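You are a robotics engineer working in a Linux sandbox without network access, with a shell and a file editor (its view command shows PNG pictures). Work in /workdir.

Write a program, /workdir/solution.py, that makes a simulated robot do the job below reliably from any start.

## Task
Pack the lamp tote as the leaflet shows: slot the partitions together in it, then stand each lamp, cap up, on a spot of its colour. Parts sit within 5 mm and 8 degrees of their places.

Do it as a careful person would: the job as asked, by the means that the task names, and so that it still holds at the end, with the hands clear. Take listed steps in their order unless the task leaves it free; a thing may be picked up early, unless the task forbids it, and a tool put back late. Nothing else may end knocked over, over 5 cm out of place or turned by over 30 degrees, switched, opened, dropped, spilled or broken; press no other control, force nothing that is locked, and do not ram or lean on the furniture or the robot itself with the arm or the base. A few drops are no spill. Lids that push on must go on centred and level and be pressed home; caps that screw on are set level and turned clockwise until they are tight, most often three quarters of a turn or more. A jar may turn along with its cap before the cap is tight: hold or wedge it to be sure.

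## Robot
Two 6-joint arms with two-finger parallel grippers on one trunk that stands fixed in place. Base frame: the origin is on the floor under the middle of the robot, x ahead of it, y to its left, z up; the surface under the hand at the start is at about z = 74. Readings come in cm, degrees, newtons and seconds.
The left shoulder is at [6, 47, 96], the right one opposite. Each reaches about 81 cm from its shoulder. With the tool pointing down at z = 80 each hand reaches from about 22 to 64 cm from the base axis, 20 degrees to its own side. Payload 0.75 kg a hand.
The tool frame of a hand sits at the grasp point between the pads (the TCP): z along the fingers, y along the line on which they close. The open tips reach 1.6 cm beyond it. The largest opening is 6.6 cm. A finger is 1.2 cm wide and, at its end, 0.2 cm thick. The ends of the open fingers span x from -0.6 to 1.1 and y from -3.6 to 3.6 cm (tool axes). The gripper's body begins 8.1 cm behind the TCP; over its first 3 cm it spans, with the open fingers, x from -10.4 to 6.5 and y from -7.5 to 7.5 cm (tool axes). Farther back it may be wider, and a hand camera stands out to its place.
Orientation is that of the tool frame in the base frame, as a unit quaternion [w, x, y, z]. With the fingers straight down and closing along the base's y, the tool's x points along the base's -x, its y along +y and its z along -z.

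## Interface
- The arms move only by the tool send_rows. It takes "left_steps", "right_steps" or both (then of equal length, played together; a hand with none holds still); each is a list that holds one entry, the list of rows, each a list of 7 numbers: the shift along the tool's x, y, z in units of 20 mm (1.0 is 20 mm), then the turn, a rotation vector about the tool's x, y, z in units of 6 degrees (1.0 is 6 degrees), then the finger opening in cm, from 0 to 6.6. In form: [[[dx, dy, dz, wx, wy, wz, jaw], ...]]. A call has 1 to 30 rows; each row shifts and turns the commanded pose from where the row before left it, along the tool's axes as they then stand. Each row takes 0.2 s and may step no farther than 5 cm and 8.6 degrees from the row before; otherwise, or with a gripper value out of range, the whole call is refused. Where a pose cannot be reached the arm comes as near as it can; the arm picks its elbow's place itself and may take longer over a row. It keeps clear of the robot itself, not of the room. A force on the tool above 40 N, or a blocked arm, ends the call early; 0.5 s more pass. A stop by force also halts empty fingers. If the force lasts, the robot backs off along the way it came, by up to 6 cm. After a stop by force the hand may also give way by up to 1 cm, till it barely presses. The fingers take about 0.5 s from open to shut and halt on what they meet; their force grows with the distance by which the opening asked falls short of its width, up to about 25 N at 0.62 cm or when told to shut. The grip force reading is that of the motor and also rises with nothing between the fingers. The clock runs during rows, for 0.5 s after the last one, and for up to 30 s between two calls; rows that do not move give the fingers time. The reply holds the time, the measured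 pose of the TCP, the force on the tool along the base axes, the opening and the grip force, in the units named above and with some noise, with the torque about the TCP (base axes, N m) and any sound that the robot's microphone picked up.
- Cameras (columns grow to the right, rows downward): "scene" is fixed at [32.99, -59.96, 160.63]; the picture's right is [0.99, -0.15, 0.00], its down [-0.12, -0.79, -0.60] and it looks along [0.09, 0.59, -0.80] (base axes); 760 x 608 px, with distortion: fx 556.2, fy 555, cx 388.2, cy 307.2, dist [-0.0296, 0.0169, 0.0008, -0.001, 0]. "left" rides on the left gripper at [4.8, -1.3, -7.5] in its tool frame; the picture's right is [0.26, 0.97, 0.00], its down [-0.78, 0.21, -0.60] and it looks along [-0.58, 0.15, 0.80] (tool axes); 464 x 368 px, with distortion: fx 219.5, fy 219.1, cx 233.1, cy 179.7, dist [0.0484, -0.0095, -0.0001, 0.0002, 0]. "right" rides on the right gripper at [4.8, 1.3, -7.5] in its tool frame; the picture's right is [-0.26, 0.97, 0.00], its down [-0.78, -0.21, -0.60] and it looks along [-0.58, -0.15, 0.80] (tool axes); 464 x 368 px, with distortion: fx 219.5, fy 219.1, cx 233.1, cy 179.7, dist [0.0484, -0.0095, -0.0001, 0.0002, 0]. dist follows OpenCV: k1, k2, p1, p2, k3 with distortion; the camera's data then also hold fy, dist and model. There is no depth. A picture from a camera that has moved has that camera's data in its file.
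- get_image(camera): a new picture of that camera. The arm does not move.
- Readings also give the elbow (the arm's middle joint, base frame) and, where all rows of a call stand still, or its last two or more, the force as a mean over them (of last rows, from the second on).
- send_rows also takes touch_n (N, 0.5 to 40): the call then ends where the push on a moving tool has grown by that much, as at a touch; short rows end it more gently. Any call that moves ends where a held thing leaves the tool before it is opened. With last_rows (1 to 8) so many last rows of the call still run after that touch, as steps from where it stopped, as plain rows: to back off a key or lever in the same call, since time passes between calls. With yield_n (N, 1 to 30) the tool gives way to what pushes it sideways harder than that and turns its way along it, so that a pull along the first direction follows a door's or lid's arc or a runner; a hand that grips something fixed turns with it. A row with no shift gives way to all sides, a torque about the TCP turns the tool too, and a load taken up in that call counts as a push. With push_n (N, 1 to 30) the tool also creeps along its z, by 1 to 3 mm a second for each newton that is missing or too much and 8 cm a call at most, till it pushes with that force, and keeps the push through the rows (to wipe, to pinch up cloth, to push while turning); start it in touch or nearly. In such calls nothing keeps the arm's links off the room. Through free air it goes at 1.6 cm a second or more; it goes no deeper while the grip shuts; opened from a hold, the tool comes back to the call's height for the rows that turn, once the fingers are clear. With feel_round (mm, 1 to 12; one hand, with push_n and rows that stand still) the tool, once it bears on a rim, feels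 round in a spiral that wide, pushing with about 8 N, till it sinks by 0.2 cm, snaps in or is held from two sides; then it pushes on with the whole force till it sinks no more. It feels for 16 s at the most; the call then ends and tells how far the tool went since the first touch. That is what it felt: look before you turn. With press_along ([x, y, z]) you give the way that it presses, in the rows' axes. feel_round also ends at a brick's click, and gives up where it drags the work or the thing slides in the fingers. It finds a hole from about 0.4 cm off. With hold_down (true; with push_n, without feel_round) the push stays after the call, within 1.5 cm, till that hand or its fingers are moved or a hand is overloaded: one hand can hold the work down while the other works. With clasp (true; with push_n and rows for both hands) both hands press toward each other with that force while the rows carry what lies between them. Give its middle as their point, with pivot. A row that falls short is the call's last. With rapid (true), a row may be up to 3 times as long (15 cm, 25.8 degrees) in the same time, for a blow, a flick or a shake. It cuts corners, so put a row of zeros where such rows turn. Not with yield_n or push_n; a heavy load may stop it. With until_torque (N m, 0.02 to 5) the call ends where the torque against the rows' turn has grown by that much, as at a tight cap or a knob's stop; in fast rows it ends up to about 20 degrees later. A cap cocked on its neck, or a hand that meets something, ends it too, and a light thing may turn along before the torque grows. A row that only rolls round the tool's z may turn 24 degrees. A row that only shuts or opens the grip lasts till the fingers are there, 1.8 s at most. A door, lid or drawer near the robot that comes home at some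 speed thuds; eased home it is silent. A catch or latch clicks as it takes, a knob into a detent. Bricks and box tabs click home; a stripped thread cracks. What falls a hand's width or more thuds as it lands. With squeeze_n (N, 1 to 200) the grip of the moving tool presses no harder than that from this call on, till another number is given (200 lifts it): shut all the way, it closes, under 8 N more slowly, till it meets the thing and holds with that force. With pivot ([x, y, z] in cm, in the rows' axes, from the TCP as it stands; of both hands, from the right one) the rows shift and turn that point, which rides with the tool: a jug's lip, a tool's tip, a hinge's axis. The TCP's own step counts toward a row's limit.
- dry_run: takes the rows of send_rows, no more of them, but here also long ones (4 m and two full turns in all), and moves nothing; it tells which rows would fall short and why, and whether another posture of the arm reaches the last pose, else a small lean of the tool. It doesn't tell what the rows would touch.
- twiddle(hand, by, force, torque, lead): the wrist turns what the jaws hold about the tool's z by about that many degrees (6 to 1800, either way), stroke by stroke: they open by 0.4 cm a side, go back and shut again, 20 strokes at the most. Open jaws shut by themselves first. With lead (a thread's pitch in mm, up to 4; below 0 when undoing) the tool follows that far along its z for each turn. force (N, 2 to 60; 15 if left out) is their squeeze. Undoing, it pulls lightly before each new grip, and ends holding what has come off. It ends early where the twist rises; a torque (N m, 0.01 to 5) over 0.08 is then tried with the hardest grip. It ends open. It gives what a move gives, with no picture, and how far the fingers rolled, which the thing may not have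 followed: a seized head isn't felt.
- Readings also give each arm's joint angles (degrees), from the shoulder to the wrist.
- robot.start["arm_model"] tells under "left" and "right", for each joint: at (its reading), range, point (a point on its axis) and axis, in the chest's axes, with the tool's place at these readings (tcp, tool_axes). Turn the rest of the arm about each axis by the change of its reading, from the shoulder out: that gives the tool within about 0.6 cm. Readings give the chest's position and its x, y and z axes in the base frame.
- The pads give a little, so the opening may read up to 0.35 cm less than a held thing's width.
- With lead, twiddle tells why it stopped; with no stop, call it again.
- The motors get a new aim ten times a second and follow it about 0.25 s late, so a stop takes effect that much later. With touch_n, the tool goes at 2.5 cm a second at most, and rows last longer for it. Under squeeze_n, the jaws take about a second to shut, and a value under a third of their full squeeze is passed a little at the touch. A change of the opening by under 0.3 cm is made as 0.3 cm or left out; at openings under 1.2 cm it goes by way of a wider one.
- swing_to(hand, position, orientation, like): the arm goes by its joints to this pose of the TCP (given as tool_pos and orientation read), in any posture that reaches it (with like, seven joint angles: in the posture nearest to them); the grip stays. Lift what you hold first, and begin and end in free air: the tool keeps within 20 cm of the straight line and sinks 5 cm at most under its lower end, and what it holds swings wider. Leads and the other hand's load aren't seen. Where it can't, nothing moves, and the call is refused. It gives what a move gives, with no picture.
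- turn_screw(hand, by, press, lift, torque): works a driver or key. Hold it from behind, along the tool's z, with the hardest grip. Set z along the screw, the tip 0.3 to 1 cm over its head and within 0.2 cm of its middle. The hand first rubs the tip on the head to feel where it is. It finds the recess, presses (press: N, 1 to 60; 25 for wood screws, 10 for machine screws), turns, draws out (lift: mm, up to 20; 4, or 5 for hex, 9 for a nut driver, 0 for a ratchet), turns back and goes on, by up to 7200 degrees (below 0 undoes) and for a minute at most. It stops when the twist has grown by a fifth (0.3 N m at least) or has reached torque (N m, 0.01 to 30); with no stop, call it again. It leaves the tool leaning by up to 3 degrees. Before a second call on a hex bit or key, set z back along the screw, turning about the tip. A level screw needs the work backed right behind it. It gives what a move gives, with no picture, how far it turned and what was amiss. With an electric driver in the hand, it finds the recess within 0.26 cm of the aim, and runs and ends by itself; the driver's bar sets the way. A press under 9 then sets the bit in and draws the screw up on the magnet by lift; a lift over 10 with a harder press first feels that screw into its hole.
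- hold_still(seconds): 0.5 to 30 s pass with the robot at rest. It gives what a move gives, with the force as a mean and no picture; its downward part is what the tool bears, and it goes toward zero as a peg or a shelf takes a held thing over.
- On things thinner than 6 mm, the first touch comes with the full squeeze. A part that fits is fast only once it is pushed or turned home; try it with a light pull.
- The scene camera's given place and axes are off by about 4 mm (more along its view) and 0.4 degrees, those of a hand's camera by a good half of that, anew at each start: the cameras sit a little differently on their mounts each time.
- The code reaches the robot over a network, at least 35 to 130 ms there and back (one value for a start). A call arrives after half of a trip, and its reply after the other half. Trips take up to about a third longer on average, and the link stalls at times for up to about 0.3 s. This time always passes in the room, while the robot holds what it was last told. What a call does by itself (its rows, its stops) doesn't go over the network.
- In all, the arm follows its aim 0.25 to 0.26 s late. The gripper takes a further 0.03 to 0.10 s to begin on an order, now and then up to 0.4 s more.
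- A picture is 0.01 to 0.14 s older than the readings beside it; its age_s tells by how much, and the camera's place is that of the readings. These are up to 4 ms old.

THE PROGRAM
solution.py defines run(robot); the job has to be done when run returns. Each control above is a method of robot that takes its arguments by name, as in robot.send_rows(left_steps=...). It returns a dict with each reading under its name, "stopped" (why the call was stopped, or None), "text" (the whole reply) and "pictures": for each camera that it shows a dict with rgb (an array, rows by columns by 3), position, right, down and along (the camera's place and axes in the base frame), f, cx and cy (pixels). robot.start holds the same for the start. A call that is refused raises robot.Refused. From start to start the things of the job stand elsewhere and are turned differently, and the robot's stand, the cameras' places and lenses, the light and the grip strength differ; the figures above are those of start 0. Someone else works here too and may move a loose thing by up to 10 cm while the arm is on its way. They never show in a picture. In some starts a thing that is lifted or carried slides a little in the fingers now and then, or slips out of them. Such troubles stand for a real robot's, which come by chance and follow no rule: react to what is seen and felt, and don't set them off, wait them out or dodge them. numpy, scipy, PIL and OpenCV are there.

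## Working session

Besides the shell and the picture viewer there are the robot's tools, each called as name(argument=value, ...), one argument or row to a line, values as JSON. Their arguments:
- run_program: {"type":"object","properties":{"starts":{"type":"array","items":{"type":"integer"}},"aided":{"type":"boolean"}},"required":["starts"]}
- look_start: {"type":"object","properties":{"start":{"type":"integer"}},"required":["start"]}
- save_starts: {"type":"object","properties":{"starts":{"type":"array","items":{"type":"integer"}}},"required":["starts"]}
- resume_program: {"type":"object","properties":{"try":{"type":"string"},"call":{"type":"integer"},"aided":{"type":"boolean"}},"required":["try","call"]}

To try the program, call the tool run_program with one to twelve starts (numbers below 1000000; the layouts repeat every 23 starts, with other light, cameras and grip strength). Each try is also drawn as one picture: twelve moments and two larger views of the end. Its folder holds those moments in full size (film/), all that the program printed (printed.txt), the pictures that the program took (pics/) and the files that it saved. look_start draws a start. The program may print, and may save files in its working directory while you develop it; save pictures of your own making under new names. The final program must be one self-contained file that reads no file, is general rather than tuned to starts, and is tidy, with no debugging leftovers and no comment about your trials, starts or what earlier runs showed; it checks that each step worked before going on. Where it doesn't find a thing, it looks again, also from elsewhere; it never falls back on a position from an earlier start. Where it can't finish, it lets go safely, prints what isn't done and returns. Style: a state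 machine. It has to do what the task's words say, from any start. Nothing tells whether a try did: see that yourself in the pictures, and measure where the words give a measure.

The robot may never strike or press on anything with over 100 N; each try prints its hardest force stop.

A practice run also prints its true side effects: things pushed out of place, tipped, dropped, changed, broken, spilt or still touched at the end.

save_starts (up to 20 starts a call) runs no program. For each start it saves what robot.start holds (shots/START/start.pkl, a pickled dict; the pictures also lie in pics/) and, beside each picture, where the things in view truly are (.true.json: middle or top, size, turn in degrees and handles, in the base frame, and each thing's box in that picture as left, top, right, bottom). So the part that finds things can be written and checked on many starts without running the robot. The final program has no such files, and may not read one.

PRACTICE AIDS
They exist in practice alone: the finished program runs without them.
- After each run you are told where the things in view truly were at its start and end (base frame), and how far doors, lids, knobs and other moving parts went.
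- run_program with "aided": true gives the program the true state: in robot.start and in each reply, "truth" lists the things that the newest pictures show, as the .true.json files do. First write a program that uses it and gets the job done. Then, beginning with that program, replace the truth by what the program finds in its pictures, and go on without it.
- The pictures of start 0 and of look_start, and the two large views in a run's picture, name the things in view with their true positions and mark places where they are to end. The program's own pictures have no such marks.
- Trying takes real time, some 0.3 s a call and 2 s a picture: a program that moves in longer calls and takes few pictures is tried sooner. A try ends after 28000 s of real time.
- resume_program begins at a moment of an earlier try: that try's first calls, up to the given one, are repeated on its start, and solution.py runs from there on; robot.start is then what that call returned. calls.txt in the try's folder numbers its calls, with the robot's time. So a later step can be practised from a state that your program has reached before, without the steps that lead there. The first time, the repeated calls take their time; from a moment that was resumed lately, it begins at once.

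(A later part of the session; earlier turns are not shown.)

```bash
cd /workdir; cat src/g_*.py src/h_*.py
```

```text
# ---------------------------------------------------------------- arms

class Trouble(Exception):
    """A step did not work out as planned."""


class Arm:
    """One arm, steered in joint space.

    Each joint trails its command by its load and by a friction that changes sides with the
    direction of travel.  Both are added to the commands, and what is left is learned from the
    readings.
    """

    ROW_SHIFT, ROW_TURN = 4.6, 8.0 * DEG

    def __init__(self, robot, rig, side):
        self.robot, self.rig, self.side, self.chain = robot, rig, side, rig.chains[side]
        self.take_readings(robot.start)
        self.order = None
        self.lean = np.zeros(6)
        self.trim = np.zeros((2, 6))
        self.jaw = self.width
        self.load = self.hold = None

    def take_readings(self, reply):
        self.q = self.chain.read(reply, self.side)
        self.width = reply[self.side + '_gripper_width']
        self.stopped = reply.get('stopped') or ('out of reach' if 'out of reach' in reply['text'] else None)

    @property
    def T(self):
        return self.rig.tool(self.side, self.q)

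    def trail(self, q, lean):
        """How far the commands must lie from q, with each joint last moved toward lean (-1 to 1)."""
        T, elbow, wrist, axes = self.chain.frames(q)
        hand = wrist + 10 * T[:3, 2] - T[:3, 0]
        level = np.cross(axes, UP)
        upper = (0.8 * elbow + 0.8 * wrist + hand - 2.6 * self.chain.shoulder) @ level[1] / 100
        fore = (0.8 * wrist + hand - 1.8 * elbow) @ level[2] / 50
        roll, pitch = level[3:5] @ (hand - wrist) / 10
        sag = np.array([0, -1.4 * upper, -0.35 * fore, -0.4 * roll, -0.33 * pitch, 0])
        friction = np.array([0.16, 0.42 + 0.78 * abs(upper), 0.62, 0.22, 0.35, 0.35])
        trim = (self.trim[0] * (1 - lean) + self.trim[1] * (1 + lean)) / 2
        return (sag + friction * lean) * DEG + trim

    def sync(self):
        """Give an outright command, so that later rows count from a known pose."""
        order = self.q + self.trail(self.q, np.zeros(6))
        T = self.chain.fk(order)
        x, y, z, w = Rotation.from_matrix(T[:3, :3]).as_quat().tolist()
        self.take_readings(self.robot.swing_to(hand=self.side, position=T[:3, 3].tolist(),
                                               orientation=[w, x, y, z]))
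        self.order, self.lean = order, np.zeros(6)

    def rows(self, a, b):
        """Rows that take the command from the joint angles a to b."""
        A, B = self.chain.fk(a), self.chain.fk(b)
        step = inv(A) @ B
        turn = rotvec(step[:3, :3])
        if np.linalg.norm(step[:3, 3]) > self.ROW_SHIFT or np.linalg.norm(turn) > self.ROW_TURN:
            return self.rows(a, (a + b) / 2) + self.rows((a + b) / 2, b)
        return [np.r_[step[:3, 3] / 2, turn / (6 * DEG), self.jaw].tolist()]

    def send(self, rows, **options):
        for k in range(0, len(rows), 30):
            self.take_readings(self.robot.send_rows(**{self.side + '_steps': [rows[k:k + 30]]}, **options))
            if self.stopped:
                self.order = None
                return False
        return True

    def follow(self, path, learn=True):
        """Pass through these motor angles, one row each; tell whether nothing stopped the arm."""
        if self.order is None:
            self.sync()
        rows, last, start = [], self.q, self.q
        for q in path:
            lean = np.clip(self.lean + (q - last) / (0.02 * DEG), -1, 1)
            order = q + self.trail(q, lean)
            rows += self.rows(self.order, order)
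            self.order, self.lean, last = order, lean, q
        if not self.send(rows + [[0, 0, 0, 0, 0, 0, self.jaw]]):
            return False
        miss = last - self.q
        if learn and abs(miss).max() < 1.5 * DEG:
            moved = abs(self.q - start) > 0.02 * DEG
            for j in np.flatnonzero((abs(self.lean) == 1) & (moved | (miss * self.lean > 0))):
                self.trim[int(self.lean[j] > 0), j] += 0.6 * miss[j]
        return True

    def miss(self, T):
        """How far the fingers, or any part of the load, lie from where the tool pose T has them."""
        P = grid((-2, 2), (-2, 2), [PAD]) if self.load is None else apply(self.hold, self.load.shape.balls()[:, :3])
        return np.linalg.norm(apply(T, P) - apply(self.T, P), axis=1).max()

    def settle(self, T, within=0.12, tries=6):
        """Close in on the tool pose T in free air; joints that are near enough are left alone."""
        q = self.rig.motors(self.side, T)
        for _ in range(tries):
            if self.miss(T) < within:
                break
            off = np.array([self.miss(self.rig.tool(self.side, self.q + step)) for step in np.diag(q - self.q)])
            if not self.follow([np.where(off > min(within / 2.5, off.max() / 2), q, self.q)]):
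                break

    def holds(self):
        return self.load is not None and self.load.shape.HELD[0] < self.width < self.load.shape.HELD[1]

    def check_load(self):
        if not self.holds():
            raise Trouble('the %s is not in the fingers' % self.load.shape.name)

    def grip(self, jaw, squeeze=200):
        if self.order is None:
            self.sync()
        self.jaw = jaw
        self.send([[0, 0, 0, 0, 0, 0, jaw]] * 2, squeeze_n=squeeze)


# ---------------------------------------------------------------- moving about

# How far from the shoulder the wrist is sent by choice, and at need.
REACH, FULL_REACH = 59.7, 60.3
OPEN = 6.6
# Hands and loads travel above this level, over the caps of all lamps wherever they may stand.
TRAVEL_Z = TABLE_Z + 9.0
STAND = box(np.eye(4), (-40, -62, 0), (18.8, 62, 83.4))
# The far side of the table is kept out of until the leaflet, the one tall thing, has been found.
UNSEEN = box(np.eye(4), (60, -60, 0), (110, 60, 102))


class Thing:
    """A body with its pose T: in the room, or in the frame of the base that it stands in."""

    def __init__(self, shape, T, base=None, cov=None):
        self.shape, self.T, self.base, self.cov = shape, T, base, cov
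        self.doubted = False


class Mover:
    """Plans and makes the arms' moves among the things that are known."""

    def __init__(self, robot):
        self.robot = robot
        self.rig = Rig(robot.start)
        self.arms = [Arm(robot, self.rig, side) for side in SIDES]
        self.tote = Thing(TOTE, None)
        self.things = []
        self.reach = REACH
        self.rng = np.random.default_rng(1)

    def other(self, arm):
        return self.arms[arm is self.arms[0]]

    def where(self, thing):
        for arm in self.arms:
            if arm.load is thing:
                return arm.T @ arm.hold
        if thing is self.tote:
            return self.rig.tote
        return thing.T if thing.base is None else self.where(thing.base) @ thing.T

    def resting(self):
        return [thing for thing in self.things if all(thing is not arm.load for arm in self.arms)]

    def hand(self, arm):
        """The balls of the gripper and of its load, in the tool's frame."""
        balls = hand_balls(max(arm.width, arm.jaw))
        return balls if arm.load is None else np.vstack([balls, moved_balls(arm.hold, arm.load.shape.balls())])

    def balls(self, arm, q, hand):
        return arm_balls(arm.chain, self.rig.tool(arm.side, q), q, hand)

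    def space(self, level=TABLE_Z, without=(), arm=None):
        """The room with the things at rest and, where given, an arm as it stands."""
        boxes, posts = [STAND], []
        if not any(thing.shape is LEAFLET for thing in self.things):
            boxes.append(UNSEEN)
        for thing in self.resting():
            if thing not in without:
                (posts if thing.shape.round else boxes).extend(thing.shape.boxes(self.where(thing)))
        balls = () if arm is None else self.balls(arm, arm.q, self.hand(arm)) + [0, 0, 0, 1.0]
        return Space(level, boxes, posts, balls)

    def gap(self, arm, space, path, hand):
        return min(space.gaps(np.vstack([self.balls(arm, q, hand) for q in path[k:k + 8]])).min()
                   for k in range(0, len(path), 8))

    def solve(self, arm, T):
        """Motor angles for the tool pose, or None if they come near a limit of the arm."""
        q = self.rig.motors(arm.side, T)
        if q is None or q[4] < 14 * DEG or self.stretch(arm, T) > self.reach:
            return None
        return q if ((q > arm.chain.low + 5 * DEG) & (q < arm.chain.high - 5 * DEG)).all() else None

    def wrist(self, arm, T):
        """The way from the shoulder to the wrist."""
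        return T[:3, 3] - arm.chain.hand * T[:3, 2] - arm.chain.shoulder - self.rig.errors(arm.side)[2, 3:]

    def stretch(self, arm, T):
        return np.linalg.norm(self.wrist(arm, T))

    def drawn_in(self, arm, T, reach):
        """T, shifted level toward the shoulder as far as it takes to be in reach."""
        w = self.wrist(arm, T)
        far = np.hypot(w[0], w[1]) - np.sqrt(max(reach ** 2 - w[2] ** 2, 1.0))
        return shifted(T, -max(far, 0) * unit(w * [1, 1, 0]))

    def column(self, arm, T, hand, straight):
        """Motor angles from T up to the travel level, the first stretch plumb; None if beyond the arm."""
        rise = max(TRAVEL_Z + 0.6 - (apply(T, hand[:, :3])[:, 2] - hand[:, 3]).min(), straight)
        heights = np.linspace(0, rise, int(np.ceil(rise / 1.0)) + 1)
        poses = [shifted(T, h * UP) for h in heights]
        path = [self.solve(arm, P if h <= straight else self.drawn_in(arm, P, self.reach - 0.05))
                for h, P in zip(heights, poses)]
        if any(q is None for q in path) or abs(np.diff(path, axis=0)).max(initial=0) > 10 * DEG:
            return None
        return path

    def line(self, arm, a, b, step):
        """Motor angles from a (left out) to b, so close that no part of the hand steps farther."""
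        A, B = arm.chain.fk(a), arm.chain.fk(b)
        span = max(np.linalg.norm(B[:3, 3] - A[:3, 3]), abs(b - a) @ [30, 25, 20, 10, 12, 12])
        n = max(1, int(np.ceil(span / step)))
        return [a + (b - a) * (k + 1) / n for k in range(n)]

    def detours(self, arm, q):
        """Postures above q, and nearer to the shoulder, that a route may pass through."""
        T, out = self.rig.tool(arm.side, q), [q]
        for rise, reach in ((2.5, 59), (7, 56), (12, 48), (14, 38)):
            via = self.solve(arm, self.drawn_in(arm, shifted(T, rise * UP), reach))
            if via is not None and abs(via - q).max() < 100 * DEG:
                out.append(via)
        return out

    def route(self, arm, goal, start=None):
        """Corners of a free way to the motor angles goal above the travel level, or None."""
        start = arm.q if start is None else start
        hand, space = self.hand(arm), self.space(TRAVEL_Z, arm=self.other(arm))
        need = [min(1.5, self.gap(arm, space, [q], hand) - 0.15) for q in (start, goal)]
        if need[1] < -0.6:
            return None

        def free(a, b):
            path = self.line(arm, a, b, 2.5)
            least = min(need[0] if a is start else 1.5, need[1] if b is goal else 1.5)
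            return self.gap(arm, space, path, hand) >= least

        ups = [a for a in self.detours(arm, start) if a is start or free(start, a)]
        downs = [b for b in self.detours(arm, goal) if b is goal or free(b, goal)]
        pairs = sorted(itertools.product(range(len(ups)), range(len(downs))), key=sum)
        for i, j in pairs:
            if free(ups[i], downs[j]):
                return [ups[i]] * (i > 0) + [downs[j]] * (j > 0) + [goal]
        for _ in range(60):
            a, b = ups[self.rng.integers(len(ups))], downs[self.rng.integers(len(downs))]
            via = (a + b) / 2 + self.rng.normal(size=6) * [20, 15, 15, 15, 15, 30] * DEG - [0, 0.3, 0, 0, 0, 0]
            if self.solve(arm, self.rig.tool(arm.side, via)) is not None and via[4] > 14 * DEG \
                    and free(a, via) and free(via, b):
                return [a] * (a is not start) + [via] + [b] * (b is not goal) + [goal]
        return None

    def travel(self, arm, column):
        """Go to the last of these motor angles, with the other arm out of the way of all of them."""
        other = self.other(arm)
        crowded = self.gap(arm, Space(0, balls=self.balls(other, other.q, self.hand(other))), column, self.hand(arm)) < 2.5
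        corners = None if crowded else self.route(arm, column[-1])
        if corners is None:
            self.park(other)
        self.run(arm, corners or self.route(arm, column[-1]))

    def run(self, arm, corners):
        if corners is None:
            raise Trouble('there is no free way for the %s arm' % arm.side)
        path, last = [], arm.q
        for q in corners:
            path += self.line(arm, last, q, 4.0 if arm.load is None else 3.0)
            last = q
        ease = [(arm.q * 2 + path[0]) / 3] + path[:-1]
        if not arm.follow(ease + [(ease[-1] + path[-1] * 2) / 3, path[-1]]):
            raise Trouble('the %s arm was stopped: %s' % (arm.side, arm.stopped))

    def park(self, arm):
        side = np.sign(arm.chain.shoulder[1])
        goal = self.solve(arm, pose(tool_axes(0, 0), [34, 50 * side, 102]))
        corners = self.route(arm, goal)
        if corners is not None and abs(goal - arm.q).max() > 3 * DEG:
            self.run(arm, corners)

    def vantages(self, arm, target, distances, cost, keep_out=(), aim=13 * DEG):
        """Free postures with the target in clear sight, cheapest first.

        cost rates the direction of sight and the distance; keep_out lists further balls to avoid.
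        """
        seat = self.rig.seat(arm.side)
        ray = seat[:3, :3] @ [0, -np.sin(aim), np.cos(aim)]
        away = target - arm.chain.shoulder
        options = []
        for turn, tilt, roll, distance in itertools.product(
                (-50, -25, 0, 25, 50), (-20, 0, 20, 40, 55), (-90, -45, 0, 45, 90), distances):
            R = tool_axes(np.arctan2(away[1], away[0]) + turn * DEG, tilt * DEG) @ turn_z(roll * DEG)
            sight = R @ ray
            T = pose(R, target - distance * sight - R @ seat[:3, 3])
            q = self.solve(arm, T) if T[2, 3] > TRAVEL_Z + 2 else None
            if q is not None:
                options.append((cost(sight, distance) + 0.15 * np.linalg.norm(q - arm.q), q))
        hand, space = self.hand(arm), self.space(TRAVEL_Z - 1.0, arm=self.other(arm))
        space.balls = np.vstack([space.balls, np.reshape(keep_out, (-1, 4))])
        for _, q in sorted(options, key=lambda option: option[0]):
            eye = self.rig.camera(arm.side, q)[:3, 3]
            beam = np.c_[eye + (target - eye) * np.linspace(0, 0.7, 10)[:, None], np.linspace(0, 1.5, 10)]
            if self.gap(arm, space, [q], hand) > 1.5 and Space(0, balls=space.balls).gaps(beam).min() > 0:
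                yield q
```

```bash
cd /workdir; cat src/i_*.py src/j_*.py
```

```text
# ---------------------------------------------------------------- looking

TABLE = grid(np.arange(18, 82, 0.8), np.arange(-62, 62, 0.8))


def on_table(turn, shift):
    """The doubt of a thing that rests on the table."""
    return spread(np.array([0.02, 0.02, turn]), np.array([shift, shift, 0.01]))


class Looker(Mover):
    """Finds the things in the cameras' pictures and keeps track of them."""

    def __init__(self, robot):
        super().__init__(robot)
        self.gains = {}
        self.tote_jumps = 0
        self.mat = np.zeros(len(TABLE), bool)

    def picture(self, camera):
        view = View(self.robot.get_image(camera=camera)['pictures'][camera], self.gains.get(camera))
        self.gains[camera], view.side = view.gain, camera
        return view

    def snap(self, arm):
        """A view from the arm's camera, placed by the calibration, with the robot masked out."""
        view, other = self.picture(arm.side), self.other(arm)
        arm.q = view.q = self.rig.motors_of(arm.side, view.T, arm.q)
        view.T, view.doubt = self.rig.camera(arm.side, view.q), spread(0.15, 0.06)
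        view.block_fingers(arm.T, arm.width, 5)
        view.block_fingers(other.T, other.width, 3)
        view.block_balls(self.balls(other, other.q, hand_balls(other.width))[FINGER_BALLS:])
        return view

    def overview(self):
        view = self.picture('scene')
        for arm in self.arms:
            view.block_balls(self.balls(arm, arm.q, hand_balls(arm.width)))
        return view

    def look(self, arm):
        """Take a view, bring all that it shows up to date, and return it."""
        view = self.snap(arm)
        view.shows_tote = self.track_tote(view)
        self.review(view)
        return view

    def contents(self, base):
        return [thing for thing in self.resting() if thing.base is base]

    def body(self, thing):
        """The thing together with what stands in it."""
        inside = [(t.shape, t.T) for t in self.contents(thing)]
        return Group([(thing.shape, np.eye(4))] + inside) if inside else thing.shape

    def screens(self, without=()):
        """Boxes that hide what lies behind them."""
        return [STAND] + [b for thing in self.things if thing not in without
                          for b in thing.shape.boxes(self.where(thing))]

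    def vacated(self, view, thing):
        """Whether the view shows bare mat where the thing should be."""
        P = apply(self.where(thing), np.vstack([M for kind, M in thing.shape.marks() if kind != 'mat']))
        mat, seen = view.lookup(view.kind('mat'), view.project(P))
        seen &= ~hidden(view.T[:3, 3], P, self.screens([thing] + self.contents(thing)))
        return seen.sum() >= 4 and mat[seen].mean() > 0.5

    def places(self, view, centre=None, radius=0.0, yaws=(0,), thin=1):
        """Places (x, y, yaw) on the table that lie in the view, within the radius of centre if given."""
        xy = TABLE[(np.rint((TABLE - TABLE[0]) / 0.8) % thin == 0).all(1)]
        if centre is not None:
            xy = xy[np.linalg.norm(xy - centre[:2], axis=1) < radius]
        else:
            xy = xy[view.sees(np.c_[xy, np.full(len(xy), TABLE_Z + 2)])]
        if view.side != 'scene':
            xy = xy[np.linalg.norm(xy - view.T[:2, 3], axis=1) < 48]
        return np.c_[np.repeat(xy, len(yaws), 0), np.tile(yaws, len(xy))]

    def sightings(self, view, body, places, count, screens, turn=3.0, rest=np.eye(4), marks=None):
        """Fits of the body from those places at which its marks show best."""
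        marks = [(kind, apply(rest, M)) for kind, M in marks or body.marks()]
        for T, score in propose([view], marks, places, count, 2.0) if len(places) else []:
            if score > 0.45:
                fit = Fit([view], body, T @ rest, on_table(turn, 1.0), screens, True)
                if fit.share > 0.3:
                    yield Fit([view], body, fit.T, on_table(turn / 2, 0.5), screens, True)

    def track_tote(self, view):
        """Fit the tote, seeking it if it is not in its place, and learn from it; tell if it was found."""
        def expected():
            return self.rig.tote_in(view)

        known = self.tote in self.things
        screens, cov = self.screens([self.tote]), self.rig.doubt(expected)
        fit = Fit([view], TOTE, self.rig.tote, cov + on_table(0.7, 0.2), screens)
        if known and not self.tote.doubted and (fit.seen < 50 or distance(view.T, fit.T) > 48):
            return False
        if not known or not fit.good(0.75, 50):
            yaws = flat_of(self.rig.tote)[2] + np.arange(-45, 46, 3) * DEG if known else np.arange(0, 360, 4) * DEG
            places = self.places(view, self.rig.tote[:3, 3], 13 if known else 26, yaws, 1 if known else 2)
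            rough = on_table(2.5, 0.8) + cov * min(1.0, 0.8 / max(cov[5, 5], 1e-3))
            for T, _ in propose([view], self.body(self.tote).marks(), places, 3, 1.5):
                rival = Fit([view], TOTE, T, rough, screens)
                if rival.hits * rival.share > 1.1 * fit.hits * fit.share:
                    fit = rival
        if not fit.good(0.62, 50):
            return False
        off = twist_between(self.rig.tote, fit.T)
        if not known:
            self.rig.put_tote(fit.T)
            self.things.append(self.tote)
        elif off @ np.linalg.solve(cov + fit.doubt, off) > 5.5 ** 2:
            self.rig.put_tote(twisted(self.rig.tote, off * [0, 0, 1, 1, 1, 0]), 1.0, 3.0)
            self.tote_jumps += 1
        self.rig.learn(expected, fit)
        self.tote.doubted = False
        view.T = self.rig.camera(view.side, view.q)
        return True

    def refit(self, view, thing):
        """Fit a thing on the table close to its known place; None if too little of it is in sight."""
        screens = self.screens([thing] + self.contents(thing))
        fit = Fit([view], self.body(thing), thing.T, thing.cov + on_table(0.6, 0.2), screens, True)
        if fit.seen < 30:
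            return None
        if fit.good():
            if np.trace(fit.doubt[3:, 3:]) < 3 * np.trace(thing.cov[3:, 3:]) + 0.01 or distance(fit.T, thing.T) > 0.4:
                thing.T, thing.cov = fit.T, fit.doubt
        return fit.good()

    def review(self, view):
        """Check the things on the table against the view, and add those that it newly shows."""
        mat, seen = view.lookup(view.kind('mat'), view.project(np.c_[TABLE, np.full(len(TABLE), TABLE_Z)]))
        self.mat |= seen & (mat > 0.7) & (TABLE[:, 0] < view.T[0, 3] + 8) | (TABLE[:, 0] > 32) & seen & (mat > 0.7)
        view.confirms = []
        for thing in self.contents(None):
            if thing is not self.tote:
                found = self.refit(view, thing)
                if thing.shape in HOLDERS and (found is False or thing.doubted):
                    found = self.seek_holder(view, thing)
                if found:
                    thing.doubted = False
                    view.confirms.append(thing)
                elif thing.shape in LAMPS and self.vacated(view, thing):
                    self.things.remove(thing)
        shapes = [thing.shape for thing in self.things]
        if LEAFLET not in shapes:
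            self.seek_leaflet(view)
        for holder in HOLDERS:
            if holder not in shapes:
                self.add_holder(view, holder)
        self.seek_lamps(view)

    def seek_leaflet(self, view):
        places = self.places(view, np.array([72, 0]), 32, np.arange(-32, 33, 4) * DEG, 2)
        places = places[places[:, 0] > 56]
        for fit in self.sightings(view, LEAFLET, places, 1, self.screens()):
            if fit.good(0.7, 30) and np.linalg.eigvalsh(fit.info[3:5, 3:5])[0] > 3:
                self.things.append(Thing(LEAFLET, fit.T, cov=fit.doubt))

    def best_holder(self, view, body, places, screens):
        fits = [fit for fit in self.sightings(view, body, places, 5, screens) if fit.good(0.55, 60)]
        return max(fits, key=lambda fit: fit.hits * fit.share ** 2, default=None)

    def add_holder(self, view, holder):
        body = Group([(holder, np.eye(4))] + [(holder.plate, seat) for seat in holder.seats])
        places = self.places(view, yaws=np.arange(0, 180, 5) * DEG)
        card, _ = view.lookup(view.kind('card'), view.project(np.c_[places[:, :2], np.full(len(places), TABLE_Z + 1)]))
        fit = self.best_holder(view, body, places[card > 0.3], self.screens())
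        if fit is not None and fit.hits > 100:
            thing = Thing(holder, fit.T, cov=fit.doubt)
            self.things += [thing] + [Thing(holder.plate, seat, thing) for seat in holder.seats]
            view.confirms.append(thing)

    def seek_holder(self, view, thing):
        places = self.places(view, thing.T[:3, 3], 13, flat_of(thing.T)[2] + np.arange(-45, 46, 5) * DEG)
        fit = self.best_holder(view, self.body(thing), places, self.screens([thing] + self.contents(thing)))
        if fit is not None:
            thing.T, thing.cov = fit.T, fit.doubt
        return fit is not None

    def seek_lamps(self, view):
        places = self.places(view)
        places = places[self.space(0).gaps(np.c_[places[:, :2], np.tile([TABLE_Z + 1, 1.2], (len(places), 1))]) > 0]
        for lamp in LAMPS:
            for fit in self.sightings(view, lamp, places, 3, self.screens()):
                free = self.space(0).gaps(np.array([np.r_[fit.T[:3, 3] + UP, 1.2]]))[0] > 0
                if free and fit.good(0.58, 30):
                    self.things.append(Thing(lamp, fit.T, cov=fit.doubt))
                    view.confirms.append(self.things[-1])

    def fit_load(self, arm, views):
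        """Find how the load sits in the fingers; tell whether the views showed it well enough."""
        arm.check_load()
        T, pads = self.where(arm.load), arm.T @ pose(None, PAD * UP)
        fits = []
        for slack in (1.0, 3.0):
            cov = spread(np.array([0.8, 2.5 * slack, 0.8]), np.array([0.2 * slack, 0.06, 0.25 * slack]))
            fits.append(Fit(views, arm.load.shape, T, seen_from(pads, cov, T[:3, 3]), self.screens([arm.load])))
            if fits[0].good(0.75, 30):
                break
        fit = fits[-1] if fits[-1].hits > 1.15 * fits[0].hits + 3 else fits[0]
        if fit.good(0.5, 24):
            arm.hold = inv(arm.T) @ fit.T
        return fit.good(0.5, 24)


# ---------------------------------------------------------------- choosing grips

# A load enters the tote plumb from this far above its place; elsewhere less will do.
TOTE_DEPTH, TABLE_DEPTH = 5.7, 3.0
DETOUR_COST = 3.0


class Access:
    """How an arm gets at a thing in some place: its tool goes to place @ turn @ grip."""

    def __init__(self, arm, turn, grip, depth, cost):
        self.arm, self.turn, self.grip, self.depth, self.cost = arm, turn, grip, depth, cost


class Site:
    """A place of a thing as one arm sees it; works out and remembers the access for each grip."""

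    def __init__(self, planner, arm, thing, place, in_tote):
        self.planner, self.arm, self.shape, self.place = planner, arm, thing.shape, place
        self.depth = TOTE_DEPTH if in_tote else TABLE_DEPTH
        self.space = planner.space(without=[thing])
        self.known = {}

    def access(self, grip):
        key = grip.tobytes()
            self.known[key] = self.work_out(grip)

    def work_out(self, grip):
        options, best = [], None
        for turn in self.shape.TURNS:
            T = self.place @ turn @ grip
            q = self.planner.solve(self.arm, T)
            if q is not None:
                options.append((self.planner.strain(self.arm, T, q) + 4 * abs(T[2, 1]), turn))
        for strain, turn in sorted(options, key=lambda option: option[0]):
            if best is not None and strain >= best.cost:
                break
            cost = strain + self.crowding(self.place @ turn @ grip, grip)
            if cost < (np.inf if best is None else best.cost):
                best = Access(self.arm, turn, grip, self.depth, cost)
        return best

    def crowding(self, T, grip):
        """What the lack of room on the way down to the tool pose T costs; infinite without any."""
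        hand, load = hand_balls(self.shape.JAW), moved_balls(inv(grip), self.shape.balls())
        if self.space.gaps(moved_balls(T, hand)).min() < 0.2:
            return np.inf
        path = self.planner.column(self.arm, T, np.vstack([hand, load]), self.depth)
        if path is None:
            return np.inf
        balls = np.array([self.planner.balls(self.arm, q, hand) for q in path])
        gaps = self.space.gaps(balls.reshape(-1, 4)).reshape(len(path), -1).min(0)
        fingers, rest = gaps[:FINGER_BALLS].min(), gaps[FINGER_BALLS:].min()
        for q in path:
            above = self.planner.rig.tool(self.arm.side, q)
            if np.linalg.norm(above[:2, 3] - T[:2, 3]) > 0.1 and self.space.gaps(moved_balls(above, load)).min() < 0:
                return np.inf
        if fingers < 0.2 or rest < 0.6:
            return np.inf
        return 1.5 * ramp(fingers, 0.7, 0.2) + 1.5 * ramp(rest, 2.0, 0.6)


class Planner(Looker):
    """Chooses who takes a thing how, so that it can be put in its place."""

    BACK_OFF = pose(None, -5.0 * UP)

    def strain(self, arm, T, q):
        return (0.6 * ramp(self.stretch(arm, T), 55, 60) ** 2 + 0.3 * (q[3] / (90 * DEG)) ** 2
                + 0.3 * (q[5] / (120 * DEG)) ** 2 + ramp(q[4], 35 * DEG, 14 * DEG))

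    def sites(self, thing, place, in_tote):
        return {arm: Site(self, arm, thing, place, in_tote) for arm in self.arms}

    def direct(self, sources, targets):
        """The cost and the access of the best grip with which one arm can both take and put."""
        best = np.inf, None
        for arm in self.arms:
            for grip, cost in sources[arm].shape.grips:
                if cost >= best[0]:
                    break
                put = targets[arm].access(grip)
                take = put and sources[arm].access(grip)
                if take and cost + take.cost + put.cost < best[0]:
                    best = cost + take.cost + put.cost, take
        return best

    def indirect(self, thing, sources, targets):
        """The like for a grip after which the thing is set down or changes hands on its way."""
        takes = [(cost + take.cost, take) for arm in self.arms for grip, cost in thing.shape.grips
                 for take in [sources[arm].access(grip)] if take]
        best = np.inf, None
        for cost, take in sorted(takes, key=lambda option: option[0]):
            if cost >= best[0] - DETOUR_COST:
                break
            if thing.shape.round:
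                onward = self.relay(take.arm, thing, take.grip, targets)
            else:
                onward = self.meeting(take.arm, thing, take.grip, targets[self.other(take.arm)])
            if onward and cost + onward[0] + DETOUR_COST < best[0]:
                best = cost + onward[0] + DETOUR_COST, take
                if thing.shape.round:
                    break
        return best

    def spots(self, without=()):
        """Places on the bare mat, each with the room around it, those that suit both arms first."""
        known = self.mat & (self.space(0, without).gaps(np.c_[TABLE, np.tile([TABLE_Z + 1, 0], (len(TABLE), 1))]) > 0.5)
        shape = len(np.unique(TABLE[:, 0])), -1
        room = 0.8 * cv2.distanceTransform(np.pad(known.reshape(shape), 1).astype(np.uint8), cv2.DIST_L2, 5)[1:-1, 1:-1]
        room = room.ravel()
        far = np.max([np.linalg.norm(TABLE - arm.chain.shoulder[:2], axis=1) for arm in self.arms], axis=0)
        cost = np.where(room > 3.6, ramp(far, 54, 80) * 3 + 1.5 * ramp(room, 6.5, 3.6), np.inf)
        while np.isfinite(cost.min()):
            k = cost.argmin()
            yield TABLE[k], room[k]
            cost[np.linalg.norm(TABLE - TABLE[k], axis=1) < 3] = np.inf

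    def relay(self, arm, thing, grip, targets):
        """Cost, place and access for setting a lamp down where an arm can take it on to its spot."""
        for xy, _ in itertools.islice(self.spots([thing]), 40):
            sites = self.sites(thing, flat_pose(*xy, 0), False)
            put = sites[arm].access(grip)
            cost = self.direct(sites, targets)[0] if put else np.inf
            if np.isfinite(cost):
                return cost + put.cost, sites[arm].place, put
        return None

    def hands_apart(self, shape, first, second):
        """The least gap between two hands that come to these grips of a thing, or leave them."""
        hand = hand_balls(shape.JAW)
        a, b = (np.vstack([moved_balls(grip @ pose(None, -back * UP), hand) for back in (0, 2.5)])
                for grip in (first, second))
        return (cdist(a[:, :3], b[:, :3]) - a[:, 3:] - b[:, 3]).min()

    def meeting(self, giver, thing, grip, target):
        """Cost, the other hand's grip and the pose in the air for handing a partition over."""
        options = [(cost + put.cost, turn @ other) for other, cost in thing.shape.grips
                   for put in [target.access(other)] if put for turn in thing.shape.TURNS]
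        for cost, other in sorted(options, key=lambda option: option[0]):
            if other[:3, 2] @ grip[:3, 2] < np.cos(45 * DEG) and self.hands_apart(thing.shape, grip, other) > 1.0:
                found = self.air_pose(thing, {giver: grip, self.other(giver): other})
                if found:
                    return cost + found[0], other, found[1]
        return None

    def air_pose(self, thing, grips):
        """Cost and pose of a thing that both arms hold with ease, if possible over bare mat."""
        places = [(xy, ramp(room, 8, 3.6)) for xy, room in itertools.islice(self.spots(), 5)] + [((34, 0), 2.0)]
        options = []
        for (xy, risk), yaw, pitch in itertools.product(places, (60, 90, 120, 240, 270, 300), (-30, -15, 0, 15, 30)):
            T = pose(turn_z(yaw * DEG) @ turn_y(pitch * DEG), [*xy, 0])
            parts = np.vstack([thing.shape.balls()] + [moved_balls(grip, hand_balls(thing.shape.JAW))
                                                       for grip in grips.values()])
            T[2, 3] = TRAVEL_Z + 1.6 - (apply(T, parts[:, :3])[:, 2] - parts[:, 3]).min()
            q = {arm: self.solve(arm, T @ grip) for arm, grip in grips.items()}
            if all(q[arm] is not None and self.solve(arm, T @ grips[arm] @ self.BACK_OFF) is not None for arm in q):
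                options.append((risk + sum(self.strain(arm, T @ grips[arm], q[arm]) for arm in q), T, q))
        space = self.space(TRAVEL_Z)
        for cost, T, q in sorted(options, key=lambda option: option[0]):
            a, b = (self.balls(arm, q[arm], hand_balls(thing.shape.JAW)) for arm in q)
            if space.gaps(np.vstack([a, b])).min() > 1.5 and Space(0, balls=a).gaps(b).min() > 0.8:
                return cost, T
        return None
```

```bash
cd /workdir; cat src/k_*.py
```

```text
# ---------------------------------------------------------------- the job

class Goal:
    """A place in the tote and the kind of thing that belongs there."""

    def __init__(self, shape, x, y=0.0, yaw=0.0):
        self.shape, self.T = shape, flat_pose(x, y, yaw, TOTE.FLOOR)

    def error(self, T):
        """How far off a pose in the tote's frame is, in cm and in degrees."""
        off = inv(self.T) @ T
        middle = self.shape.HEIGHT / 2 * UP
        if self.shape.round:
            turn = np.arccos(np.clip(off[2, 2], -1, 1))
        else:
            turn = min(np.linalg.norm(rotvec((off @ turn)[:3, :3])) for turn in self.shape.TURNS)
        return np.linalg.norm(apply(off, middle) - middle), turn / DEG

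    def met_by(self, T, shift=0.45, turn=7.0):
        return bool((np.array(self.error(T)) < (shift, turn)).all())


STEPS = [[Goal(LONG, 0)]]
STEPS += [[Goal(SHORT, PITCH * x, yaw=np.pi / 2) for x in pair] for pair in ((-1.5, -0.5), (0.5, 1.5))]
STEPS += [[Goal(lamp, *TOTE.spot(lamp.colour, row)[:2]) for row in (-1, 1)] for lamp in LAMPS]
SWEEP = [(36, 34), (36, -34), (60, -34), (60, 34), (30, 8), (30, -10), (62, 0), (44, 50), (44, -52),
         (26, 48), (26, -48), (70, -48), (70, 46)]


class Job(Planner):
    """The state machine.  Each state is a method that returns the next state."""

    MAX_TROUBLES = 25

    def __init__(self, robot):
        super().__init__(robot)
        self.thing = self.goal = self.take = self.put = self.onward = None
        self.hint = np.array([42.0, 0.0])
        self.troubles = 0

    def execute(self):
        state = self.calibrate
        while state is not None:
            try:
                state = state()
            except (Trouble, self.robot.Refused) as trouble:
                print('Trouble in %s: %s' % (state.__name__, trouble))
                self.troubles += 1
                state = None if state == self.finish else self.recover if self.troubles < self.MAX_TROUBLES else self.finish

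    # What is where

    @property
    def carrier(self):
        return next((arm for arm in self.arms if arm.load is not None), None)

    def occupant(self, goal):
        return next((t for t in self.contents(self.tote) if t.shape is goal.shape and goal.met_by(t.T)), None)

    def open_goals(self):
        """The places still to be filled in the first step that is not done."""
        steps = ([goal for goal in step if self.occupant(goal) is None] for step in STEPS)
        return next((goals for goals in steps if goals), [])

    def unpacked(self, shape):
        packed = [self.occupant(goal) for step in STEPS for goal in step]
        return [thing for thing in self.resting() if thing.shape is shape and thing not in packed]

    def missing(self):
        """The kinds of which fewer are known than the job needs."""
        needed = [TOTE, LEAFLET] + [goal.shape for step in STEPS for goal in step]
        known = [thing.shape for thing in self.things if not thing.doubted and not (thing.base and thing.base.doubted)]
        return {shape for shape in needed if known.count(shape) < needed.count(shape)}

    def doubt(self, thing):
        """Give up on where a thing was thought to be, and note where to start looking for it."""
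        self.hint = self.where(thing)[:2, 3]
        if thing.shape in LAMPS:
            self.things.remove(thing)
        else:
            (thing.base or thing).doubted = True
        raise Trouble('the %s is not seen in its place' % thing.shape.name)

    # Ways of looking

    def go_and_see(self, arm, target, distances, cost, keep_out=()):
        """Take the arm to the best vantage that it can get to; tell whether there was one."""
        arm.jaw = OPEN
        for q in itertools.islice(self.vantages(arm, target, distances, cost, keep_out), 4):
            corners = self.route(arm, q)
            if corners is not None:
                self.run(arm, corners)
                return True
        return False

    def look_down_on(self, xy, distances=(28, 34, 40)):
        """Look at a place on the table with the nearer free arm; return the view, if any."""
        target = np.r_[xy, TABLE_Z + 2]
        for arm in sorted(self.arms, key=lambda arm: np.linalg.norm(arm.chain.shoulder - target)):
            for _ in range(2 if arm.load is None else 0):
                if self.go_and_see(arm, target, distances, lambda sight, far: 3 * sight[2] + 0.05 * far):
                    return self.look(arm)
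                self.park(self.other(arm))
        return None

    def telling_vantages(self, arm):
        """Vantages of the tote, those that would teach the calibration most first."""
        def gain(q):
            eye = self.rig.camera(arm.side, q)
            return -np.linalg.slogdet(self.rig.doubt(lambda: eye @ inv(self.rig.camera(arm.side, q)) @ self.rig.tote))[1]

        options = self.vantages(arm, self.rig.tote[:3, 3] + 2 * UP, (19, 25),
                                lambda sight, _: 3 * self.rng.random() + 5 * (sight[2] > -0.6))
        return sorted(itertools.islice(options, 25), key=gain)

    def calibrate_arm(self, arm):
        """Show the tote to the arm's camera from several postures; tell whether all views agreed."""
        self.park(self.other(arm))
        jumps, views = self.tote_jumps, 0
        for offset in ((0, 0), (0, 12), (0, -12), (10, 0), (-8, 0)):
            self.go_and_see(arm, self.rig.tote[:3, 3] + [*offset, 2], (28, 32), lambda sight, _: 3 * sight[2])
            if self.track_tote(self.snap(arm)):
                break
        for _ in range(10):
            corners = next(filter(None, (self.route(arm, q) for q in self.telling_vantages(arm))), None)
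            if corners is not None:
                self.run(arm, corners)
                views += self.track_tote(self.snap(arm))
            if views == 6:
                break
        return views == 6 and jumps == self.tote_jumps

    def watch(self, arm, helper=None):
        """Look at the tote and the load, also with the helper's camera; return the views."""
        views = [self.snap(eye) for eye in (helper, arm) if eye is not None]
        if not any([self.track_tote(view) for view in views]):
            self.doubt(self.tote)
        for view in views:
            view.T = self.rig.camera(view.side, view.q)
        if arm.load is not None:
            self.fit_load(arm, views)
        return views

    def post_helper(self, arm, place, column):
        """Bring the other camera to face a partition that goes to this place; return its arm, if it got there."""
        helper, hand = self.other(arm), self.hand(arm)
        middle = apply(place, [0, 0, 5.5])
        target = middle + place[:3, 0] * np.clip((helper.chain.shoulder - middle) @ place[:3, 0], -1, 1) \
            * max(arm.load.shape.half - 8, 0)
        keep_out = np.vstack([self.balls(arm, q, hand) for q in column[::3]]) + [0, 0, 0, 1.0]

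        def cost(sight, far):
            return -4 * abs(sight @ place[:3, 1]) + 4 * abs(sight[2] + 0.65) + 0.08 * far

        return helper if self.go_and_see(helper, target, (18, 23, 29), cost, keep_out) else None

    # Ways of moving

    def pass_through(self, arm, poses, learn=True):
        path = [self.rig.motors(arm.side, T) for T in poses]
        if any(q is None for q in path):
            raise Trouble('the place is beyond the %s arm' % arm.side)
        if not arm.follow(path, learn):
            raise Trouble('the %s arm was stopped: %s' % (arm.side, arm.stopped))

    def glide(self, arm, T, step=0.8, learn=True):
        """Take the tool straight to the pose T."""
        start = arm.T
        way = twist_between(start, T)
        n = max(1, int(np.ceil(arm.miss(T) / step)))
        self.pass_through(arm, [twisted(start, way * (k + 1) / n) for k in range(n)], learn)

    def column_at(self, arm, T, depth):
        column = self.column(arm, T, self.hand(arm), depth)
        if column is None:
            raise Trouble('the place is beyond the %s arm' % arm.side)
        return column

    def rise(self, arm, depth):
        """Go straight up to the travel level, leaning in toward the shoulder where the arm runs out."""
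        start, hand = arm.T, self.hand(arm)
        height = max(TRAVEL_Z + 0.6 - (apply(start, hand[:, :3])[:, 2] - hand[:, 3]).min(), depth)
        heights = np.r_[0.3, np.arange(0.8, height, 1.0), height]
        self.pass_through(arm, [self.drawn_in(arm, shifted(start, h * UP), FULL_REACH if h <= depth else self.reach)
                                for h in heights])

    def let_go(self, arm, base, depth):
        thing = arm.load
        T = self.where(thing)
        arm.grip(thing.shape.JAW - 0.4)
        arm.load = None
        thing.base, thing.cov = base, on_table(1, 0.2)
        thing.T = flat_pose(*flat_of(T)) if base is None else inv(self.where(base)) @ T
        self.rise(arm, depth)

    def lower(self, arm, place):
        """Lower the load to a pose; tell whether it got there."""
        T = place @ inv(arm.hold)
        self.glide(arm, T, 0.6, False)
        if arm.T[2, 3] - T[2, 3] > 0.3:
            self.glide(arm, shifted(T, -0.4 * UP), 0.6, False)
        return arm.T[2, 3] - T[2, 3] < 0.35

    # The states

    def calibrate(self):
        self.rig.put_tote(flat_pose(42, -4, 0))
        self.seek_leaflet(self.overview())
        for _ in range(3):
            if all(self.calibrate_arm(arm) for arm in self.arms[::-1]):
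                return self.survey
            self.rig.forget()
            self.things = [thing for thing in self.things if thing is not self.tote]
        raise Trouble('the arms could not be calibrated on the tote')

    def survey(self):
        for k, xy in enumerate(SWEEP):
            if k >= 5 and not self.missing():
                break
            self.look_down_on(xy)
        return self.choose

    def choose(self):
        goals = self.open_goals()
        if not goals:
            return self.finish
        things = self.unpacked(goals[0].shape)
        if not things:
            raise Trouble('no %s is known' % goals[0].shape.name)
        for self.reach in (REACH, FULL_REACH):
            targets = {goal: self.sites(things[0], self.rig.tote @ goal.T, True) for goal in goals}
            sources = {thing: self.sites(thing, self.where(thing), thing.base is self.tote) for thing in things}
            plans = {(thing, goal): self.direct(sources[thing], targets[goal]) for thing in things for goal in goals}
            for thing, goal in plans:
                if min(cost for cost, _ in plans.values()) > DETOUR_COST + 2:
                    plans[thing, goal] = min(plans[thing, goal], self.indirect(thing, sources[thing], targets[goal]),
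                                             key=lambda plan: plan[0])

            def total(pair):
                rest = [min(cost, 8) for (thing, goal), (cost, _) in plans.items() if thing is not pair[0] and goal is not pair[1]]
                return plans[pair][0] + 1.05 * min(rest, default=0)

            self.thing, self.goal = min(plans, key=total)
            self.take = plans[self.thing, self.goal][1]
            if self.take is not None:
                return self.fetch
        raise Trouble('no grip is found for the %s' % goals[0].shape.name)

    def fetch(self):
        thing, take, arm = self.thing, self.take, self.take.arm
        planned = self.where(thing)
        arm.jaw = thing.shape.JAW
        self.travel(arm, self.column_at(arm, planned @ take.turn @ take.grip, take.depth))
        view = self.look(arm)
        if thing.base is not self.tote and (thing.base or thing) not in view.confirms:
            self.doubt(thing)
        site = Site(self, arm, thing, self.where(thing), thing.base is self.tote)
        T = site.place @ take.turn @ take.grip
        if distance(planned, site.place) > 1.0 or not np.isfinite(site.crowding(T, take.grip)):
            return self.choose
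        column = self.column_at(arm, T, take.depth)
        self.pass_through(arm, [self.rig.tool(arm.side, q) for q in column[:2:-1]])
        arm.settle(self.rig.tool(arm.side, column[3]), 0.2)
        self.glide(arm, T)
        arm.settle(T, 0.3, 4)
        if arm.miss(T) > 0.5:
            raise Trouble('the fingers did not get round the %s' % thing.shape.name)
        arm.grip(0, thing.shape.SQUEEZE)
        hold = inv(arm.T) @ site.place
        hold[1, 3] -= apply(hold, apply(take.turn @ take.grip, PAD * UP))[1]
        arm.load, arm.hold = thing, hold
        arm.check_load()
        self.rise(arm, take.depth)
        self.fit_load(arm, [self.snap(arm)])
        return self.carry

    def carry(self):
        arm = self.carrier
        targets = self.sites(self.thing, self.rig.tote @ self.goal.T, True)
        self.put = targets[arm].access(inv(arm.hold))
        if self.put is not None:
            return self.insert
        if self.thing.shape.round:
            self.onward = self.relay(arm, self.thing, inv(arm.hold), targets)
        else:
            self.onward = self.meeting(arm, self.thing, inv(arm.hold), targets[self.other(arm)])
        if self.onward is None:
            raise Trouble('no way on is found for the %s' % self.thing.shape.name)
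        return self.set_down if self.thing.shape.round else self.hand_over

    def set_down(self):
        arm = self.carrier
        _, place, put = self.onward
        place = place @ put.turn
        self.travel(arm, self.column_at(arm, place @ inv(arm.hold), put.depth))
        view = self.look(arm)
        self.fit_load(arm, [view])
        if self.space(0).gaps(moved_balls(place, self.thing.shape.balls())).min() < 0.5:
            return self.carry
        column = self.column_at(arm, place @ inv(arm.hold), put.depth)
        self.pass_through(arm, [self.rig.tool(arm.side, q) for q in column[:0:-1]])
        if not self.lower(arm, shifted(place, -0.05 * UP)):
            raise Trouble('the %s does not come down on the table' % self.thing.shape.name)
        self.let_go(arm, None, put.depth)
        self.look(arm)
        return self.choose

    def hand_over(self):
        giver, thing = self.carrier, self.thing
        taker = self.other(giver)
        _, grip, place = self.onward
        self.travel(giver, [self.solve(giver, place @ inv(giver.hold))])
        taker.jaw = thing.shape.JAW
        self.run(taker, self.route(taker, self.solve(taker, place @ grip @ self.BACK_OFF)))
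        self.fit_load(giver, [self.snap(giver), self.snap(taker)])
        if self.hands_apart(thing.shape, inv(giver.hold), grip) < 0.6:
            return self.carry
        T = self.where(thing) @ grip
        taker.settle(T @ self.BACK_OFF, 0.2)
        self.glide(taker, T)
        taker.settle(T, 0.12, 4)
        if taker.miss(T) > 0.5:
            raise Trouble('the other hand did not get round the %s' % thing.shape.name)
        taker.grip(0, thing.shape.SQUEEZE)
        hold = inv(taker.T) @ self.where(thing)
        giver.grip(thing.shape.JAW)
        giver.load, taker.load, taker.hold = None, thing, hold
        self.glide(giver, giver.T @ self.BACK_OFF)
        self.fit_load(taker, [self.snap(giver), self.snap(taker)])
        self.park(giver)
        return self.carry

    def insert(self):
        arm, thing, local = self.carrier, self.thing, self.goal.T @ self.put.turn
        planned = self.rig.tote @ local
        column = self.column_at(arm, planned @ inv(arm.hold), TOTE_DEPTH)
        self.travel(arm, column)
        helper = None if thing.shape.round else self.post_helper(arm, planned, column)
        self.watch(arm, helper)
        place = self.rig.tote @ local
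        site = Site(self, arm, thing, place, True)
        if distance(planned, place) > 1.0 or not np.isfinite(site.crowding(place @ inv(arm.hold), inv(arm.hold))):
            return self.carry
        stages = thing.shape.entry(inv(arm.hold))
        self.glide(arm, place @ stages[0][0] @ inv(arm.hold))
        arm.settle(place @ stages[0][0] @ inv(arm.hold))
        for stage, check in stages[1:]:
            through = self.lower(arm, self.rig.tote @ local @ stage)
            if through and check:
                self.rig.loosen_tote(0.1, 0.4)
                self.watch(arm, helper)
                off = apply(inv(self.rig.tote @ local @ stage) @ self.where(thing), thing.shape.balls()[:, :3])
                through = abs(off - thing.shape.balls()[:, :3]).max() < 0.5
            if not through:
                self.rig.loosen_tote(0.2, 1.0)
                raise Trouble('the %s does not go in' % thing.shape.name)
        self.let_go(arm, self.tote, TOTE_DEPTH)
        self.rig.loosen_tote(0.1, 0.4)
        self.recheck(self.watch(arm, helper))
        return self.choose

    def recheck(self, views):
        """Measure anew how the things in the tote stand."""
        for thing in self.contents(self.tote):
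            fit = Fit(views, thing.shape, self.where(thing), spread(1.5, 0.15), self.screens([thing]))
            if fit.good(0.6, 25):
                thing.T = inv(self.rig.tote) @ fit.T

    def recover(self):
        for arm in self.arms:
            arm.sync()
            if arm.load is not None and not arm.holds():
                self.hint = self.where(arm.load)[:2, 3]
                self.things.remove(arm.load)
                arm.load = None
            if arm.load is None and arm.width < SHORT.JAW - 0.5:
                arm.grip(SHORT.JAW)
            self.rise(arm, 0.3)
        return self.search if self.missing() else self.carry if self.carrier else self.choose

    def search(self):
        around = [self.hint + 11 * heading(a)[:2] for a in np.arange(4) * np.pi / 2]
        for xy in [self.hint, None] + around + SWEEP:
            if xy is None:
                self.review(self.overview())
            else:
                self.look_down_on(xy)
            if not self.missing():
                return self.carry if self.carrier else self.choose
        return self.finish

    def finish(self):
        for arm in self.arms:
            self.rise(arm, 1.0)
        for arm in self.arms:
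            self.park(arm)
        left = [goal.shape.name for step in STEPS for goal in step if self.occupant(goal) is None]
        print('Not done: ' + ', '.join(left) if left else 'The tote is packed.')


def run(robot):
    Job(robot).execute()
```

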